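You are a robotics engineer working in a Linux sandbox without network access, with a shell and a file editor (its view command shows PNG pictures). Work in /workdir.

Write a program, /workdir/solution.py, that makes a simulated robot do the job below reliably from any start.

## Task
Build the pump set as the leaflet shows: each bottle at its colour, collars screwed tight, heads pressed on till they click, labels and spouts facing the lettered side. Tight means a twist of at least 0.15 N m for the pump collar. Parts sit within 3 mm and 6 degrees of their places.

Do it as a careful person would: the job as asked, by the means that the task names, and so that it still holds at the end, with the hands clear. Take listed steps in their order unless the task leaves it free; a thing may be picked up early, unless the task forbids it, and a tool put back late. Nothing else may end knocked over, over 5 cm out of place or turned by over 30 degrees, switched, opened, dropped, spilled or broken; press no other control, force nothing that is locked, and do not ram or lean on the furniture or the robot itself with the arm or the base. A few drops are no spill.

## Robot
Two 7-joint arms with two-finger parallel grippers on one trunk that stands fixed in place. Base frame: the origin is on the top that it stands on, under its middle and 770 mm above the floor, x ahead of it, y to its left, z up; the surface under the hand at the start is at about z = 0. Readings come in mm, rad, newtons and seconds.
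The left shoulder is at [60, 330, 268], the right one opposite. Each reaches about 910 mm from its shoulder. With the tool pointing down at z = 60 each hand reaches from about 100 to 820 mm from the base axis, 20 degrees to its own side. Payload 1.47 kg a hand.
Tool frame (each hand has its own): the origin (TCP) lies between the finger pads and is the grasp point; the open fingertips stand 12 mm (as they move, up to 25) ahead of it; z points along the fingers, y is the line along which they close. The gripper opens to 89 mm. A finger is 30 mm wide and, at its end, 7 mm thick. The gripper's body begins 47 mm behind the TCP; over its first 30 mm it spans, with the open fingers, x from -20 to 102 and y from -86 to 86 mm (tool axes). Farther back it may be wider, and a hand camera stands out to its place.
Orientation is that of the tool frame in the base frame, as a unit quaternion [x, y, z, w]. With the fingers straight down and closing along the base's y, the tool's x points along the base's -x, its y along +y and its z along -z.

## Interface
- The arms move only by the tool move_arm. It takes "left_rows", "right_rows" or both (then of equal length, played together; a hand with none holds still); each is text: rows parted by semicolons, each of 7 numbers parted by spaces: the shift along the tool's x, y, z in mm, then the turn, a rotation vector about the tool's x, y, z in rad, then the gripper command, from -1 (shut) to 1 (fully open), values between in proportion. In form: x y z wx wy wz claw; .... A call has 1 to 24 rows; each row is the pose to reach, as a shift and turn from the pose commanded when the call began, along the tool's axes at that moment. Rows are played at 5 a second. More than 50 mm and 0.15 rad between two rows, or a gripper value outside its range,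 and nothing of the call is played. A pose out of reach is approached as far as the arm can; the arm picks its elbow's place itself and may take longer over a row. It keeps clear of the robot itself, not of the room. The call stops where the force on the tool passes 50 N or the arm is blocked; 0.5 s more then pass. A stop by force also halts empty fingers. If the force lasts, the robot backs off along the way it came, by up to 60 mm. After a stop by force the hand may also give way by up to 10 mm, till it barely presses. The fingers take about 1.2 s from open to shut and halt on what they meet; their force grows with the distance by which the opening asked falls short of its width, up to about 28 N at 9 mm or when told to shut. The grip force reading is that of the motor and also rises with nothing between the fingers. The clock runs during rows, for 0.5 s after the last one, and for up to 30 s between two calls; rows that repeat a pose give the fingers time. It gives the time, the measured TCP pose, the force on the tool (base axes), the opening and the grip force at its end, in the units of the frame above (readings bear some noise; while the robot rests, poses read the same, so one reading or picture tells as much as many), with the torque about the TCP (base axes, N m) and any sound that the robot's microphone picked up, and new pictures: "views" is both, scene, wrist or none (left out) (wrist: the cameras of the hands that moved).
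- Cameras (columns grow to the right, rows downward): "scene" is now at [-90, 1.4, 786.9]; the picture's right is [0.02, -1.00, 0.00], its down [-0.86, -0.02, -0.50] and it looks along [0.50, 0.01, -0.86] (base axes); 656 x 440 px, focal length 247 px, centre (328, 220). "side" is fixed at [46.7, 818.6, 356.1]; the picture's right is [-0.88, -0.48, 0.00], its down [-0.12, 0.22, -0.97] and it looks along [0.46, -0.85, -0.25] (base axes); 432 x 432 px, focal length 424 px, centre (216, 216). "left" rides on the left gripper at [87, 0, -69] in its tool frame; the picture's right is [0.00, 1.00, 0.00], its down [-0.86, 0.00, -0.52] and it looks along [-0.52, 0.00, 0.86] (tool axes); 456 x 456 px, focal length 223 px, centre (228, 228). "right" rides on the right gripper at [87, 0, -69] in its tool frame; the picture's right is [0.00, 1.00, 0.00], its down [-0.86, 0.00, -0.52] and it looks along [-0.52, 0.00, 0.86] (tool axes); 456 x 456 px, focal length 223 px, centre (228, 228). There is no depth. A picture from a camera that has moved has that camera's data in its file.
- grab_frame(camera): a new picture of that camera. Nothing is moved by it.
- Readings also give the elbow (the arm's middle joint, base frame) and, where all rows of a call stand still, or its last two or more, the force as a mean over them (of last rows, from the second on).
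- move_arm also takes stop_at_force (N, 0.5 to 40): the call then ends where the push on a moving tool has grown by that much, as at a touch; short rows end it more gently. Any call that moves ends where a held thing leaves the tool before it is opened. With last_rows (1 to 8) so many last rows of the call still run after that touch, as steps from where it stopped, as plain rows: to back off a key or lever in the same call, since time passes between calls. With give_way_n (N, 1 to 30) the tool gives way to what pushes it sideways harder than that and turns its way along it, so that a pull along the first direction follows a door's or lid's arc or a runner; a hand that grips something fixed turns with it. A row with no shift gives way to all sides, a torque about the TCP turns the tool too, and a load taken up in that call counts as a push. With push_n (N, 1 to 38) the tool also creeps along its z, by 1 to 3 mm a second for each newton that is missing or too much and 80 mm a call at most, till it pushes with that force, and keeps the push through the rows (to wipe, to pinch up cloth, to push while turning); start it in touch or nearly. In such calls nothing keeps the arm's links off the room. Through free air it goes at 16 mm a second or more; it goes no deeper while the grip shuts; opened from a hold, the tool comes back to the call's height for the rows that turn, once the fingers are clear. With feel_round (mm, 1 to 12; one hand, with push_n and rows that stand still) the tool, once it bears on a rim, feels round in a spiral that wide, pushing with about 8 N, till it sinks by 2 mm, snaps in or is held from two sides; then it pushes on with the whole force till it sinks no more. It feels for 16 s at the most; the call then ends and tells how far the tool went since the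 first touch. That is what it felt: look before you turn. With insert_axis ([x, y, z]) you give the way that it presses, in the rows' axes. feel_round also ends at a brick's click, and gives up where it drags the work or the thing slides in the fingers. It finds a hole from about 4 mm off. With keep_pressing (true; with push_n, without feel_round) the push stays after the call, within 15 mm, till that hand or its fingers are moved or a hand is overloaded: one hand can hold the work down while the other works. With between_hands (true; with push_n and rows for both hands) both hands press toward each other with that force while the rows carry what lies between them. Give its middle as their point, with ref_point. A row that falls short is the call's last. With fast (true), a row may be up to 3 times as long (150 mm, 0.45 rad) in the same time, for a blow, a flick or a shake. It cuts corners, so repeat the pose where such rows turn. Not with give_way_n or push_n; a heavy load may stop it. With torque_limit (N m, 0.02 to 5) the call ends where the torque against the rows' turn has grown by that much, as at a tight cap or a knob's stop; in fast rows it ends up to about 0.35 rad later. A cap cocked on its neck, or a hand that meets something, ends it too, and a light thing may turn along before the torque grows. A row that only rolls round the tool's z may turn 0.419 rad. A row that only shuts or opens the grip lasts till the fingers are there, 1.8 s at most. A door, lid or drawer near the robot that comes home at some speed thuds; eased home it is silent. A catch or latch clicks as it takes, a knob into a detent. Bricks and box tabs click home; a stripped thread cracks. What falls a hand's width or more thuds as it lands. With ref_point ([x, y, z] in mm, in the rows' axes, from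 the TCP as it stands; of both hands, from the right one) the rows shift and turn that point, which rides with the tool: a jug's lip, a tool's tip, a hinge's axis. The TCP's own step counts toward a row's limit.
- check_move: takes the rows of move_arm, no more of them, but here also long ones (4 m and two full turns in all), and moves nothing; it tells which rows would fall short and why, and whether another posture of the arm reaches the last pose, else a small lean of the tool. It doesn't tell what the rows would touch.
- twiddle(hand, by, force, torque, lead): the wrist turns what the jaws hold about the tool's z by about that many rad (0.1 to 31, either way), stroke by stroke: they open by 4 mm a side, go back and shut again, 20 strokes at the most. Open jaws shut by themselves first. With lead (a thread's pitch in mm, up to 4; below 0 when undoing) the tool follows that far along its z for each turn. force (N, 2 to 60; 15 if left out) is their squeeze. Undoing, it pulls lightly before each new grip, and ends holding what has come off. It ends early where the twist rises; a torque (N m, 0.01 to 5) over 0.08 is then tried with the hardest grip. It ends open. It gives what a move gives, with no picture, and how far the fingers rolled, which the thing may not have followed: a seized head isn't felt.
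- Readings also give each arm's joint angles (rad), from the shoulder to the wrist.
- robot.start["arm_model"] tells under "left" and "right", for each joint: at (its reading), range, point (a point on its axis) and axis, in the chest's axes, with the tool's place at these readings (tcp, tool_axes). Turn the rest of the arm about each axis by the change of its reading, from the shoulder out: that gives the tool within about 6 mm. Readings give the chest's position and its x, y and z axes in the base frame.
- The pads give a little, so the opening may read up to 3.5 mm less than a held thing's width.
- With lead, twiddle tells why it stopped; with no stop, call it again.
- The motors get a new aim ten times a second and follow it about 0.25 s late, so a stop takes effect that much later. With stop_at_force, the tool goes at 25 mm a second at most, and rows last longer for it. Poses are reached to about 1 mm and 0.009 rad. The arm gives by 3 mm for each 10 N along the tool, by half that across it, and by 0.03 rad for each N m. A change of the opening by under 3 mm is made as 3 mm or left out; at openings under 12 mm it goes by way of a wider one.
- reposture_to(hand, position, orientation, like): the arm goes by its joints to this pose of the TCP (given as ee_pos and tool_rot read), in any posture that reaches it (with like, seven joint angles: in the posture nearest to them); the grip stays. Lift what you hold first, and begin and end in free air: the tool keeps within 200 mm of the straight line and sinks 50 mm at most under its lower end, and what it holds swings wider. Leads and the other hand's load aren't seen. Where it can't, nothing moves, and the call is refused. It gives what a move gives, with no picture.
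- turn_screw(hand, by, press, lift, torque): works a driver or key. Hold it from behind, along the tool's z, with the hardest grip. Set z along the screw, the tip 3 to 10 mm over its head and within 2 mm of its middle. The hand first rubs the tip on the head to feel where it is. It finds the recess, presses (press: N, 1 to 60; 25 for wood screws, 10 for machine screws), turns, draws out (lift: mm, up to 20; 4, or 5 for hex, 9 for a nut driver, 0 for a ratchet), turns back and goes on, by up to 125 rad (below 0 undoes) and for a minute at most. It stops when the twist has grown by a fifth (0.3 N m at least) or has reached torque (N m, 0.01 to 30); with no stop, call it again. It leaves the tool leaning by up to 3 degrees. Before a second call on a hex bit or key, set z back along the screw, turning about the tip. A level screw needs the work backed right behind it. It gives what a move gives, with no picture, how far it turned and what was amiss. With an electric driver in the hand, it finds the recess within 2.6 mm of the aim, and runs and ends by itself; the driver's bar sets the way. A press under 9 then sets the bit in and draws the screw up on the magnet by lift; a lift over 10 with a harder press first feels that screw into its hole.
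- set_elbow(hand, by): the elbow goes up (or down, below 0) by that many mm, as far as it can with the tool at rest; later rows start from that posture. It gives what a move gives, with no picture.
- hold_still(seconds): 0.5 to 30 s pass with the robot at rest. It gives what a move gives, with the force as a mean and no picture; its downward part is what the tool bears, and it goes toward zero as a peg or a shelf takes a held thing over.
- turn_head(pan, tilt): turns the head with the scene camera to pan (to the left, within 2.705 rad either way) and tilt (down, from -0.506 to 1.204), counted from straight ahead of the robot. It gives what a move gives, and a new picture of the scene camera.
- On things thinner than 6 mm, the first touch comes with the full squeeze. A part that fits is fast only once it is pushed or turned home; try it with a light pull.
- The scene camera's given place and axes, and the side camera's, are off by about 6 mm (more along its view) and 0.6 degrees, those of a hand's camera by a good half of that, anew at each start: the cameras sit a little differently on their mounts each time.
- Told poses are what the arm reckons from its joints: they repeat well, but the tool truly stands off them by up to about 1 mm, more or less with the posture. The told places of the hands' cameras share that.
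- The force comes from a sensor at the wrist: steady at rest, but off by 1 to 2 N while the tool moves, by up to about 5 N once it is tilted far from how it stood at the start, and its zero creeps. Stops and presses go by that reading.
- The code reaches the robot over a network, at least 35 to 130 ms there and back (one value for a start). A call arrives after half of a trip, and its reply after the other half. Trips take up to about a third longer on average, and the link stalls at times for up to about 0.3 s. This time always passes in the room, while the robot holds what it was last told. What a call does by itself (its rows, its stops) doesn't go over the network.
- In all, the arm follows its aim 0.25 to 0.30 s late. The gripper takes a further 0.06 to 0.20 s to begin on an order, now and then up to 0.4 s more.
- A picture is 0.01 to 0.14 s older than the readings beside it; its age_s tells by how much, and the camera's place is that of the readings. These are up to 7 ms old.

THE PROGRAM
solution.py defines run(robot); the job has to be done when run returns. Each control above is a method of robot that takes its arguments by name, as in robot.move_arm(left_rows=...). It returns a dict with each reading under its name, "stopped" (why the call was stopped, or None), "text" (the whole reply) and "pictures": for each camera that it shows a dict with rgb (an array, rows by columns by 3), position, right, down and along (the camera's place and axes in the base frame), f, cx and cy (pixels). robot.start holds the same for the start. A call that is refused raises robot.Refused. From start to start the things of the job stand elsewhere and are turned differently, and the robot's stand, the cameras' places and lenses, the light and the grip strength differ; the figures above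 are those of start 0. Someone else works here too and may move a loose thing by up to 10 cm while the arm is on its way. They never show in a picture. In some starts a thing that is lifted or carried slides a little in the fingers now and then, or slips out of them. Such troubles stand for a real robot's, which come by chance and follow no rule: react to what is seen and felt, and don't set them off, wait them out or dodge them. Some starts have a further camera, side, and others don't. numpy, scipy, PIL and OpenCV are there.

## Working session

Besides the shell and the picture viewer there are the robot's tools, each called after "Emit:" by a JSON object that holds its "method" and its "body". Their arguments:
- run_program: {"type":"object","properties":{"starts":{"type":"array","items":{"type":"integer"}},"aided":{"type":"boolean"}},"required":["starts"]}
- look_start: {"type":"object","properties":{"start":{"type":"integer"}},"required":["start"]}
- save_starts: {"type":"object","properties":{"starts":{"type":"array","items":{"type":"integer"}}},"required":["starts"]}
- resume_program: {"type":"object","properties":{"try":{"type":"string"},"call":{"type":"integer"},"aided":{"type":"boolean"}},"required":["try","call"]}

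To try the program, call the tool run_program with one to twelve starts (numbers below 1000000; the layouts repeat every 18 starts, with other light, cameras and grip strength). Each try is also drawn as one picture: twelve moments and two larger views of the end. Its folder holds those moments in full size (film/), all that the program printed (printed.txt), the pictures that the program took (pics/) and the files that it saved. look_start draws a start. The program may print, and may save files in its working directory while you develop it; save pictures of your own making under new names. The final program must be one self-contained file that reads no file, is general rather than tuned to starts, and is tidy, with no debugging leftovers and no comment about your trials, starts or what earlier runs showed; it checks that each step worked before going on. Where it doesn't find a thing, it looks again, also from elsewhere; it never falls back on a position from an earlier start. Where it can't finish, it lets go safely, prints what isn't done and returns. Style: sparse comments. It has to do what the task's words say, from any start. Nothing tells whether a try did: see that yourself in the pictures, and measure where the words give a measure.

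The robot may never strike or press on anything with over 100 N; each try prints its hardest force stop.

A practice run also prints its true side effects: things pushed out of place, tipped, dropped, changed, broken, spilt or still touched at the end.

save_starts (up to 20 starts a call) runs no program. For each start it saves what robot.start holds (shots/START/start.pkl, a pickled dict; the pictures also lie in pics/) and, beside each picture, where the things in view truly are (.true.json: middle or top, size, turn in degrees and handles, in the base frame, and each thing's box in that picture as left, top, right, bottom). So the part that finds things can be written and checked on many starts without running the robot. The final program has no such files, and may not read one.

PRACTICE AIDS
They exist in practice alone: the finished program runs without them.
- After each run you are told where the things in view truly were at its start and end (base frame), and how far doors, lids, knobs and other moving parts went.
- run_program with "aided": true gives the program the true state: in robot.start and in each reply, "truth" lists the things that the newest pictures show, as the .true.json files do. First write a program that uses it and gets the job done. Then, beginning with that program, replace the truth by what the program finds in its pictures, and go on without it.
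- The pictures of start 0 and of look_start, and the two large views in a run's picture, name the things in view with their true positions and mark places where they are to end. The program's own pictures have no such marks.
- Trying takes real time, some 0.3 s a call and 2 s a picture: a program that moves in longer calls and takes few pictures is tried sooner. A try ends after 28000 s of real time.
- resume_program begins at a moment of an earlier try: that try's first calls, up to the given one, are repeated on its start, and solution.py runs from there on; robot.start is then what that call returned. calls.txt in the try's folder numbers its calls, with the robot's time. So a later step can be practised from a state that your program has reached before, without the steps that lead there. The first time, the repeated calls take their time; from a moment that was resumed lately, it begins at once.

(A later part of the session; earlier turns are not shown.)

```bash
cd /workdir; cat dev/wrap.py | head -120; ls runs | tail -30
```

```text
# ================= development wrapper (not part of the final program)
import pickle, sys, time, traceback
SHOTS = []
LOG = open('log.txt', 'w')
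def log(*a): print(*a, file=LOG, flush=True)
def fmt(T): return '%s yaw %.1f tilt %.1f' % (T[:3, 3].round(1), np.degrees(heading(T)), np.degrees(tilt(T)))
def stack(n=2): return '<'.join(f.name for f in traceback.extract_stack()[::-1] if f.name not in ('stack', 'f', 'call', 'play', 'run', '<module>', '_run_code', '_run_module_as_main', 'persist', 'setback', 'move', 'look', 'repose', 'wrapped', '__init__', '<listcomp>', '<lambda>', '<genexpr>'))[:70]
class Spy:
    def __init__(s, r):
        s.r = r; s.start = r.start; s.Refused = r.Refused; s.truth = []; s.n = 0; s.drop_at = None
        s.state = {k: v for k, v in r.start.items() if k not in ('pictures', 'truth', 'text')}
    def __getattr__(s, n):
        def f(**kw):
            if s.drop_at is not None and s.n >= s.drop_at:
                s.drop_at = None
                for arm in JOBS[0].arms:
                    if arm.load:
                        log('** injected drop of', arm.load.kind.name, arm.T[:3, 3].round()); print('** drop', arm.load.kind.name, arm.T[:3, 3].round())
                        s.r.move_arm(**{arm.name + '_rows': '0 0 0 0 0 0 %.3f' % ((arm.width + 12) / 44.5 - 1)}); s.r.move_arm(**{arm.name + '_rows': '0 0 0 0 0 0 -1'}); s.n += 2
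            s.n += 1
            try: o = getattr(s.r, n)(**kw)
            except s.r.Refused as e:
                log('   REFUSED', n, stack(), str(e)[:300], {k: np.round(v, 2).tolist() if isinstance(v, list) else v for k, v in kw.items() if 'rows' not in k}); s.n -= 1; raise
            s.state.update({k: v for k, v in o.items() if k not in ('pictures', 'truth', 'text')})
            h = kw.get('hand') or kw.get('camera') or ('left' if 'left_rows' in kw else 'right')
            extra = [l for l in o['text'].split('\n') if not l.startswith(('t:', 'left_', 'right_', 'chest', 'head pan', 'left joints', 'right joints'))]
            if n == 'grab_frame':
                log('  #%d shot %d %s %s' % (s.n, len(SHOTS), h, stack()))
            elif h in ('left', 'right'):
                log('  #%d [%.1f] %s %s %s p%s w%.1f F%s %s %s' % (s.n, s.state['t'], h[0], n[:4], stack()[:34], np.round(s.state[h + '_ee_pos'], 1).tolist(), s.state[h + '_grip_width'],
                    np.round(s.state[h + '_wrist_force'], 1).tolist(), {k: v for k, v in kw.items() if isinstance(v, (int, float))} or '', ' | '.join(extra)[:300]))
            if o.get('pictures'):
                s.truth = o.get('truth') or []
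                for c, p in o['pictures'].items():
                    SHOTS.append(dict(p, cam=c, truth=o.get('truth'), state=dict(s.state), tag=stack(), call=s.n))
            return o
        return f
NAMES = {'pump': 'dip tube pump', 'collar': 'pump collar', 'head': 'pump head'}
def versus(robot, kind, T):
    things = robot.truth['things'] if isinstance(robot.truth, dict) else robot.truth
    name = 'pump caddy' if kind is None else NAMES.get(kind.name, kind.name)
    X = apply(T, CADDY[0].points if kind is None else kind.points)
    lo, hi = (CADDY[0].points if kind is None else kind.points).min(0), (CADDY[0].points if kind is None else kind.points).max(0)
    c = apply(T, (lo + hi) / 2)
    same = [t for t in things if name in t['name'] or (kind in BOTTLES and kind.tint in t['name'] and 'bottle' in t['name'])]
    if not same: return fmt(T) + ' (no truth)'
    t = min(same, key=lambda t: norm(c - t['centre']))
    return '%s err %s yaw %.1f/%.1f tilt %.1f/%.1f' % (c.round(1), (c - t['centre']).round(1), np.degrees(heading(T)), t['yaw'], np.degrees(tilt(T)), t['tilt'])
def hook(cls, name, after=None, before=None):
    plain = getattr(cls, name)
    def wrapped(*a, **k):
        if before: before(*a, **k)
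        out = plain(*a, **k)
        if after: after(out, *a, **k)
        return out
    setattr(cls, name, wrapped)
JOBS = []
def snapshot(job):
    w = job.world
    return dict(tray=w.tray, caddy=w.caddy, rack=w.rack, leaflet=w.leaflet, fence=w.fence, parts=[(p.kind.name, p.T, p.sure) for p in w.loose],
                stacks=[[k.name for k in s] for s in w.stacks], tight=list(w.tight), calibrated=[a.name for a in job.calibrated],
                arms={a.name: dict(mount=a.mount.T, gains=a.mount.gains, opening=a.opening,
                                   load=a.load and (a.load.kind.name, a.load.T, a.load.grasp.T, a.load.origin)) for a in job.arms})
SNAPS = {}
plain_run = run
def run(robot):
    robot = Spy(robot)
    np.set_printoptions(suppress=True, linewidth=200)
    def setback(self, *a): Exception.__init__(self, *a); log('!!', type(self).__name__, a, stack()); print('[%d] %s' % (robot.state['t'], a[0]))
    Setback.__init__ = setback
    hook(Job, '__init__', lambda o, j, r: JOBS.append(j))
    def step(j, step, *a):
        log('== call %d t %.0f cpu %.0f' % (robot.n, robot.state['t'], time.process_time()), step.__name__, [getattr(x, 'name', x) for x in a]); SNAPS[robot.n] = snapshot(j)
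    hook(Job, 'persist', before=step)
    hook(Job, 'survey', lambda o, j: log('survey: caddy', fmt(j.world.caddy), 'rack', fmt(j.world.rack), 'tray', fmt(j.world.tray), ''.join('\n     %s %s %s' % (p.kind.name, fmt(p.T), p.sure) for p in j.world.loose)))
    hook(Job, 'examine', lambda o, j, p: log(' examined', p.kind.name, fmt(p.T)))
    hook(Job, 'plan', lambda o, j, p, k: log(' plan', p.kind.name, o[0] and (o[0].arm.name, round(o[0].cost, 1), o[1].use, 'lean %.0f' % np.degrees(lean(p.T @ o[1].T)), o[0].posture.round(2))))
    hook(World, 'track', lambda o, w, p, *a: log(' track', p.kind.name, versus(robot, p.kind, p.T)))
    hook(World, 'track_caddy', lambda o, w, *a: log(' caddy', versus(robot, None, w.caddy)))
    hook(World, 'on_seat', lambda o, w, kind, k, *a, **kw: log(' on_seat', kind.name, k, 'sup %.2f n %d' % (o.support, o.count), 'off', (inv(w.seat(kind, k)) @ o.T)[:3, 3].round(1), versus(robot, kind, o.T)))
    hook(Job, 'check_load', lambda o, j, arm: log(' load', arm.load.kind.name, 'slid', (arm.load.grasp.T @ arm.load.T)[:3, 3].round(1), np.degrees(rotvec(arm.load.grasp.T @ arm.load.T)).round(1), versus(robot, arm.load.kind, arm.T @ arm.load.T)))
    def moved(o, arm, *goals, **k):
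        if not o['stopped'] and gap(arm.T, goals[-1]) > 0: ERRS.append(gap(arm.T, goals[-1]))
        if not o['stopped'] and gap(arm.T, goals[-1]) > 2.5: log('   OFF by', (arm.T[:3, 3] - goals[-1][:3, 3]).round(1))
    ERRS, SUPS = [], []
    def followed(o, part, view):
        best = [b for b in SUPS if b.T is part.T]
        log('    first %.2f' % SUPS[0].support, 'best %.2f n %d' % (best[0].support, best[0].count) if best else 'kept', 'of', len(SUPS)); SUPS.clear()
    hook(Part, 'follow_in_hand', followed)
    hook(Arm, 'move', moved)
    plain_refine = Body.refine
    def refine(bodies, views, *a, **k):
        out = plain_refine(bodies, views, *a, **k)
        if sys._getframe(1).f_code.co_name == 'fit': SUPS.append(out)
        if sys._getframe(1).f_code.co_name in ('track', 'track_caddy'): log('    (sup %.2f n %d)' % (out.support, out.count))
        return out
    Body.refine = refine
    rng = np.random.default_rng(int(sum(p['rgb'].sum() for p in (robot.start.get('pictures') or {}).values())) + FAULTS.get('seed', 0))
    def reposed(o, arm, goal):
        if np.abs(goal - arm.q).max() > 0.2 and not o: log('   POSTURE off', goal.round(2), (arm.q - goal).round(2))
    hook(Arm, 'repose', reposed)
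    def restore(o, j, r):
        w, K = j.world, {k.name: k for k in BOTTLES + [PUMPS, COLLARS, HEADS]}
        w.caddy, w.rack, w.leaflet, w.fence = np.array(SNAP['caddy']), np.array(SNAP['rack']), np.array(SNAP['leaflet']), SNAP['fence']
        w.tray = np.array(SNAP['tray'])
        w.loose = [Part(K[n], np.array(T), [], False) for n, T, s in SNAP['parts']]
        w.stacks, w.tight = [[K[n] for n in s] for s in SNAP['stacks']], SNAP['tight']; w.snapped = [len(s) == 4 for s in w.stacks]
        j.calibrated, j.begun, j.surveys = set(j.arms), True, 1
        for a in j.arms: a.mount.T, a.mount.gains, a.opening = np.array(SNAP['arms'][a.name]['mount']), np.float32(SNAP['arms'][a.name]['gains']), min(a.width, OPEN - 1)
        steps = list(j.steps())[SNAP['step']:][:FAULTS.get('steps', 99)]
        j.steps = lambda: iter(steps)
    if 'SNAP' in globals(): hook(Job, '__init__', restore)
    left = dict(FAULTS)
    def chance(name, p):
        if left.get(name, 0) > 0 and rng.random() < p:
            left[name] -= 1; return True
    def picked(o, j, *a):
        if sum(map(len, j.world.stacks)) >= FAULTS.get('after', 0) and chance('drop', FAULTS.get('p', 0.25)): robot.drop_at = robot.n + int(rng.choice([0, 0, 1, 1, 2, 2, 3, 4, 6]))
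047_start230
048_start231
048_start232
048_start233
048_start234
048_start235
048_start236
048_start237
048_start238
048_start239
048_start240
049_start234
050_start108
050_start109
050_start110
050_start111
050_start112
050_start113
050_start114
050_start115
051_start112
052_start112
052_start116
052_start117
052_start118
052_start119
052_start120
052_start121
052_start122
052_start124
```

```bash
cd /workdir; cat src/50_arm.py
```

```text
# ---------------------------------------------------------------- arms

CRUISE = 200.0


class Setback(Exception):
    """A step that did not work out; it may be tried again."""


class Surprise(Setback):
    """Something isn't where it was thought to be; the table has to be looked over again."""


def turn_between(A, B):
    """The rotation vectors that turn each A into its B."""
    sine = np.cross(A, B, axis=1).sum(2) / 2
    size = np.maximum(np.linalg.norm(sine, axis=1), 1e-9)
    return sine * (np.arctan2(size, ((A * B).sum((1, 2)) - 1) / 2) / size)[:, None]


class Chain:
    """An arm's kinematics, for many postures at once."""

    def __init__(self, model, chest):
        self.at, (self.low, self.high) = np.array(model["at"]), np.array(model["range"]).T
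        self.points, self.axes = np.array(model["point"]) + chest, unit(model["axis"])
        self.tool = frame(np.array(model["tcp"]) + chest, model["tool_axes"][2], model["tool_axes"][0])
        self.skew = [np.cross(np.eye(3), axis) for axis in self.axes]

    def forward(self, q):
        T = np.tile(np.eye(4), (len(q), 1, 1))
        points, axes = np.zeros((2, len(q), 7, 3))
        for i, K in enumerate(self.skew):
            points[:, i] = T[:, :3, :3] @ self.points[i] + T[:, :3, 3]
            axes[:, i] = T[:, :3, :3] @ self.axes[i]
            a = (q[:, i] - self.at[i])[:, None, None]
            T[:, :3, :3] = T[:, :3, :3] @ (np.eye(3) + np.sin(a) * K + (1 - np.cos(a)) * (K @ K))
            T[:, :3, 3] = points[:, i] - T[:, :3, :3] @ self.points[i]
        return points, axes, T @ self.tool

    def solve(self, q, goal, rounds, tidy=0.0):
        """Postures near q that reach the goals, and by how much they miss. tidy lifts the elbow and eases the joints."""
        for left in range(rounds, -1, -1):
            points, axes, T = self.forward(q)
            turn = turn_between(T[:, :3, :3], goal[:, :3, :3])
            miss = np.hstack([(goal[:, :3, 3] - T[:, :3, 3]) / 300, turn])
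            if not left:
                return q, 300 * np.linalg.norm(miss, axis=1)
            J = np.concatenate([np.cross(axes, T[:, None, :3, 3] - points) / 300, axes], 2)
            wish = np.zeros_like(q)
            if tidy and left > 4:
                wish[:, :3] = np.cross(axes[:, :3], points[:, 3:4] - points[:, :3])[..., 2] / 400
                wish[:, 2] -= 0.25 * q[:, 2]
                wish += 1.5 * (np.maximum(self.low + 0.5 - q, 0) - np.maximum(q - self.high + 0.5, 0))
                wish *= tidy
            rest = miss - (wish[:, None] @ J)[:, 0]
            step = wish + (J @ np.linalg.solve(J.transpose(0, 2, 1) @ J + 1e-3 * np.eye(6), rest[..., None]))[..., 0]
            step /= np.maximum(np.abs(step).max(1, keepdims=True) / 0.4, 1)
            q = np.clip(q + step, self.low + 0.02, self.high - 0.02)

    def margin(self, q):
        return np.minimum(q - self.low, self.high - q).min(-1)


@functools.lru_cache(None)
def hand_skin(width):
    backs = finger_backs(width)
    return np.vstack([skin(finger_pads(width) + backs[::3], 4), skin(backs[1::3] + backs[2::3] + PALM + LENS, 10)])


def nearest(solids, X, within):
    """The distance from each point to the nearest of the solids, up to a limit."""
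    flat = X.reshape(-1, 3)
    room, (x, y, z) = np.full(len(flat), float(within)), np.ascontiguousarray(flat.T)
    for pieces, T in solids:
        for piece in pieces:
            if piece.facing is None:
                corners = apply(T, piece.points)
                low, high = corners.min(0) - within, corners.max(0) + within
                near = np.flatnonzero((z < high[2]) & (y > low[1]) & (y < high[1]) & (x > low[0]) & (x < high[0]))
                room[near] = np.minimum(room[near], piece.distance(apply(inv(T), flat[near])))
    return room.reshape(X.shape[:-1])


def upright(at, yaw):
    """The tool pointing down, with its camera toward yaw."""
    return pose(at, yaw * EZ) @ DOWN


def above(T, load=()):
    """The pose raised till wrist, hand and load are higher than all that stands on the table."""
    X = np.vstack([lathe((22, 26), (90, -50), (65, -270), n=12), box((106,), (-16, 16), (-64, -100)), *load])
    return shift(z=max(CRUISE - apply(T, X)[:, 2].min(), 0)) @ T


class Arm:
    def __init__(self, robot, name, state):
        self.robot, self.name, self.state = robot, name, state
        self.chain = Chain(state["arm_model"][name], np.array(state["chest position"], float))
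        self.side = 1 if name == "left" else -1
        self.mount = Mount(CAMERA)
        self.opening, self.load, self.other, self.clicks = OPEN, None, None, 0
        self.aim = self.T  # the commanded pose, which rows count from
        self.home = upright((200, 475 * self.side, 370), 0)
        seeds = np.array([(self.side * self.chain.axes[0, 2] * 0.85, -0.3, 0, 2.2, 0, 1.2, j7) for j7 in (-2, 0, 2)])
        q, miss = self.chain.solve(seeds, np.array([self.home] * 3), 45, tidy=0.5)
        self.rest = q[np.argmin(miss + np.abs(q[:, 6]))]

    @property
    def T(self):
        return pose(self.state[self.name + "_ee_pos"], Rotation.from_quat(self.state[self.name + "_tool_rot"]).as_rotvec())

    @property
    def q(self):
        return np.array(self.state[self.name + "_joint angles"], float)

    @property
    def width(self):
        return float(self.state[self.name + "_grip_width"])

    @property
    def push(self):
        return float(self.state[self.name + "_wrist_force"][2])

    @property
    def aside(self):
        return gap(self.T, self.home) < 20

    @property
    def carried(self):
        return () if self.load is None else apply(self.load.T, self.load.kind.corners)

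    def call(self, control, goal=None, **arguments):
        reply = getattr(self.robot, control)(**arguments)
        self.state.update(reply)
        self.clicks += bool(re.search("heard.*(snap|click)", reply["text"]))
        short = goal is None or reply["stopped"] or "out of reach" in reply["text"] or gap(goal, self.T) > 15
        self.aim = self.T if short else goal
        if self.load and self.width < 4:
            name, self.load = self.load.kind.name, None
            raise Surprise("the %s slipped from the fingers" % name)
        return reply

    def look(self):
        picture = self.robot.grab_frame(camera=self.name)["pictures"][self.name]
        carrier = frame(picture["position"], picture["along"], picture["right"]) @ inv(CAMERA)
        carrier[:3, 3] = self.T[:3, 3]
        view = View(picture, self.mount, carrier, self.width)
        if self.load:
            view.cover(self.load.kind.pieces, carrier @ self.load.T, 4)
        return view

    def balls(self, q, width, load=()):
        """Spheres that enclose the arm (the first 11), the hand and what it holds."""
        points, _, T = self.chain.forward(q)
        chain = [(0, 3, t, r) for t, r in ((0.3, 72), (0.55, 70), (0.8, 70), (1, 80))]
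        chain += [(3, 4, t, r) for t, r in ((0.22, 70), (0.42, 58), (0.62, 52), (0.82, 55), (1, 62))]
        chain += [(4, 6, 0.5, 56), (4, 6, 1, 46)]
        arm = np.stack([points[:, a] * (1 - t) + points[:, b] * t for a, b, t, _ in chain], 1)
        y, knee = width / 2 + 5, np.interp(width, (0, 89), (44, 72))
        hand = [(88, 0, -82, 25), (55, 0, -112, 14), (-42, 0, -100, 28)]
        for s in (-1, 1):
            hand += [(0, 18 * s, -120, 42), (0, 20 * s, -72, 36), (0, knee * s, -55, 20),
                     (0, y * s, reach(width) - 14, 18), (0, (y + 6) * s, reach(width) - 40, 20)]
        hand = np.array(hand + [(*point, 5) for point in load], float)
        centres = np.concatenate([arm, hand[:, :3] @ T[:, :3, :3].transpose(0, 2, 1) + T[:, None, :3, 3]], 1)
        return centres, np.array([c[3] for c in chain] + list(hand[:, 3]), float)

    def room(self, q, solids, width, beside, load=(), aloft=False):
        """The room in each posture to the things, the feet and the other arm; aloft, the hand's room counts too."""
        centres, radii = self.balls(q, width, load)
        count = len(radii) if aloft else 11
        room = (nearest(solids, centres[:, 1:count], 140) - radii[1:count]).min(1)
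        if aloft:
            room = np.minimum(room, (centres[:, 4:, 2] - radii[4:]).min(1) - CRUISE + 30)
        for arm, first, margin in ((self, 7, 0), (self.other, 0, 78)):
            offset = centres[:, first:] - arm.chain.points[0]
            offset[..., 2] = np.maximum(offset[..., 2], 0)
            bulge = np.interp(centres[:, first:, 2], (130, 220), (48, 62)) + margin
            room = np.minimum(room, (np.linalg.norm(offset, axis=2) - bulge - radii[first:]).min(1))
        theirs, sizes = self.other.balls(beside[None], self.other.width)
        sizes[:4] += 50
        apart = np.linalg.norm(centres[:, :count, None] - theirs, axis=3) - radii[:count, None] - sizes
        return np.minimum(room, apart.min((1, 2)))

    def postures(self, paths, solids, width, load=(), roll=(0, 0), beside=None):
        """For each path of tool poses: the cost of the best posture that can follow it, and that posture above its start.

        roll is how far the tool must be free to turn about its z at the path's end; beside is the
        other arm's posture, if it isn't to be put aside.
        """
        if beside is None:
            beside = self.other.q if self.other.aside else self.other.rest
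        paths = np.array([[above(path[0], load), *path] for path in paths])
        chain, shoulder = self.chain, self.chain.points[0]
        seeds = np.array([(0, -0.3, 0, 2.2, j5, j6, j7) for j7 in (-2, 0, 2)
                          for j5, j6 in ((0, 1.2), (1.4, 1), (-1.4, 1), (2.6, -1), (-2.6, -1))], float)
        goals = np.repeat(paths[:, -1], len(seeds), 0)
        q = np.tile(seeds, (len(paths), 1))
        way = goals[:, :3, 3] - 200 * goals[:, :3, 2] - shoulder
        q[:, 0] = np.arctan2(way[:, 1], way[:, 0]) * chain.axes[0, 2]
        q, miss = chain.solve(q, goals, 45, tidy=0.5)
        alive = np.flatnonzero(miss < 1)
        costs, starts = np.full(len(goals), np.inf), q.copy()
        if len(alive):
            q = q[alive]
            _, axes, T = chain.forward(q)
            sense = (axes[:, 6] * T[:, :3, 2]).sum(1)
            margin = np.min([chain.margin(q + np.outer(sense * r, np.eye(7)[6])) for r in roll], 0)
            room, worst, bend = self.room(q, solids, width, beside), np.zeros(len(q)), q[:, 3]
            for k in range(paths.shape[1] - 1, 0, -1):
                for part in (0.34, 0.67, 1):
                    goal = np.array([blend(path[k], path[k - 1], part) for path in paths])[alive // len(seeds)]
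                    q, miss = chain.solve(q, goal, 5)
                    margin, worst, bend = np.minimum(margin, chain.margin(q)), np.maximum(worst, miss), np.minimum(bend, q[:, 3])
                room = np.minimum(room, self.room(q, solids, width, beside, load, aloft=k == 1))
            elbow = chain.forward(q)[0][:, 3, 2]
            cost = (0.12 * np.abs(q - self.q).max(1) + 5 * np.maximum(0.4 - margin, 0) + np.maximum(25 - room, 0) / 15
                    + np.maximum(540 - elbow, 0) / 100 + 1.0 * (np.abs(q[:, 4]) > 2) + 0.2 * np.abs(q[:, 2])
                    + 4 * np.maximum(1.3 - bend, 0))
            costs[alive] = np.where((worst < 1.5) & (margin > 0.1) & (room > 2) & (bend > 0.75), cost, np.inf)
            starts[alive] = q
        best = costs.reshape(len(paths), -1).argmin(1) + len(seeds) * np.arange(len(paths))
        return costs[best], starts[best]

    def route(self, goal, solids):
        """The legs, from posture to posture, of a way to the goal that stays high over the table."""
        start, chain = self.q, self.chain
        room = functools.partial(self.room, solids=solids, width=self.width, beside=self.other.q, load=self.carried, aloft=True)
        ends = room(np.array([start, goal]))

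        def lack(stops):
            q = np.vstack([np.linspace(a, b, int(np.abs(a - b).max() / 0.05) + 2) for a, b in zip(stops, stops[1:])])
            need = np.minimum(ends[0] + 40 * np.abs(q - start).max(1), ends[1] + 40 * np.abs(q - goal).max(1))
            return (np.minimum(need - 3, 20) - room(q)).max()

        def raised(q, level):
            T = chain.forward(q[None])[2][0]
            return chain.solve(q[None], (shift(z=max(level - T[2, 3], 0)) @ T)[None], 12)[0][0]

        def routes():
            random = np.random.default_rng(0)
            middle = (start + goal) / 2
            yield [start, goal]
            for level in (280, 340, 400):
                yield [start, raised(middle, level), goal]
                yield [start, raised(start, level), raised(middle, level), raised(goal, level), goal]
            for _ in range(200):
                level = random.uniform(250, 420)
                aside = np.clip(middle + random.normal(0, random.uniform(0.2, 0.9), 7), chain.low + 0.35, chain.high - 0.35)
                aside[1] = max(aside[1], -1.0)
                yield [start, raised(start, level), raised(aside, level), raised(goal, level), goal]

        least, best = np.inf, None
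        for tried, stops in enumerate(routes()):
            least, best = min((least, best), (lack(stops), stops), key=lambda pair: pair[0])
            if least <= (0 if tried < 6 else 8):
                break
        if least > 18:
            raise Setback("no free way for the %s arm" % self.name)
        for k in range(len(best) - 2, 0, -1):
            if lack(best[:k] + best[k + 1:]) <= max(least, 0):
                del best[k]
        return zip(best, best[1:])

    def rise(self):
        high = above(self.T, self.carried)
        if gap(high, self.T) > 5:
            self.move(high)

    def travel(self, goal, solids):
        """Rises, then swings to a posture."""
        for _ in range(3):
            self.rise()
            if np.abs(goal - self.q).max() < 0.01 or all(self.swing(*leg) for leg in self.route(goal, solids)):
                return
        raise Setback("the %s arm can't go its way" % self.name)

    def repose(self, goal):
        T = self.chain.forward(goal[None])[2][0]
        return self.call("reposture_to", T, hand=self.name, position=T[:3, 3].tolist(), like=goal.tolist(),
                         orientation=Rotation.from_matrix(T[:3, :3]).as_quat().tolist())["stopped"]

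    def swing(self, start, goal):
        """Goes by the joints from one posture to another, and tells whether it got there.

        A swing that is wide, bows too far or is refused is made in halves, and a small rest by rows.
        """
        way = self.chain.forward(np.linspace(start, goal, 15))[2]
        at = way[:, :3, 3]
        bow = np.linalg.norm(at - np.linspace(at[0], at[-1], 15), axis=1).max()
        if np.abs(goal - start)[:6].max() < 1.3 and bow < 170 and at[:, 2].min() > min(at[0, 2], at[-1, 2]) - 40:
            with contextlib.suppress(self.robot.Refused):
                if self.repose(goal) and gap(self.T, way[-1]) > 10:
                    with contextlib.suppress(self.robot.Refused):
                        self.repose(start)
                    raise Setback("the %s arm met something on its way" % self.name)
                return self.stray(goal) < 80
        if np.abs(goal - start).max() > 0.4:
            middle = (start + goal) / 2
            return self.swing(start, middle) and self.swing(middle, goal)
        self.move(way[-1])
        return gap(self.T, way[-1]) < 10 and self.stray(goal) < 160

    def stray(self, posture):
        """How far the joints are from where that posture has them, in mm."""
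        here, there = self.chain.forward(np.array([self.q, posture]))[0]
        return np.linalg.norm(here - there, axis=1).max()

    def play(self, rows, goal=None, **options):
        claw = np.clip(self.opening / 44.5 - 1, -1, 1) if self.opening < OPEN else 1
        text = ";".join(" ".join("%.4f" % v for v in (*row, claw)) for row in rows)
        return self.call("move_arm", goal, **{self.name + "_rows": text}, **options)

    def move(self, *goals, step=45.0, opening=None, **options):
        """Goes along straight lines through the poses; the reply tells how it ended."""
        if opening is not None:
            self.opening = opening
        poses = [self.aim]
        for goal in goals:
            last = poses[-1]
            n = max(1, int(np.ceil(max(gap(last, goal) / step, norm(rotvec(inv(last) @ goal)) / 0.14))))
            poses += [blend(last, goal, (i + 1) / n) for i in range(n)]
        for first in range(1, len(poses), 24):
            some = poses[first:first + 24]
            rows = [inv(poses[first - 1]) @ T for T in some]
            reply = self.play([(*row[:3, 3], *rotvec(row)) for row in rows], some[-1], **options)
            if reply["stopped"]:
                break
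        return reply

    def reach(self, goal, **options):
        self.move(goal, **options)
        if gap(self.T, goal) > 4:
            raise Surprise("the %s hand doesn't get where it should" % self.name)

    def grip(self, opening):
        self.move(self.aim, opening=opening)
        return self.width

    def weigh(self):
        """The upward force on the tool, as a mean at rest."""
        self.call("hold_still", self.aim, seconds=1)
        return self.push

    def press(self, depth, force=25, wiggle=0.0):
        """Presses down in short strokes, to one past a click or to that depth or force; returns how far it sank.

        The arm bends aside under load, so each stroke also leads it back.
        """
        start, clicks, idle, home = self.T, self.clicks, self.push, False
        for stroke in range(18):
            x, y, sunk = (start - self.T)[:3, 3]
            if home or sunk > depth or self.push - idle > force:
                break
            home, turn = self.clicks > clicks, wiggle * (1, -1, -1, 1)[stroke % 4]
            self.move(pose(self.aim[:3, 3] + (0.7 * x, 0.7 * y, -2), turn * EZ) @ pose(-self.aim[:3, 3]) @ self.aim)
        self.move(pose(self.T[:3, 3] - start[:3, 3]) @ start)
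        return sunk

    def roll(self, sense, step, **options):
        """Turns the tool about its z as far as the wrist allows; returns why it was stopped, if it was."""
        _, axes, T = self.chain.forward(self.q[None])
        onward = sense * np.dot(axes[0, 6], T[0, :3, 2]) > 0
        free = self.chain.high[6] - self.q[6] if onward else self.q[6] - self.chain.low[6]
        rows = [(0, 0, 0, 0, 0, sense * step * (i + 1)) for i in range(min(int((free - 0.3) / step), 22))]
        return self.play(rows, **options)["stopped"] if rows else None
```

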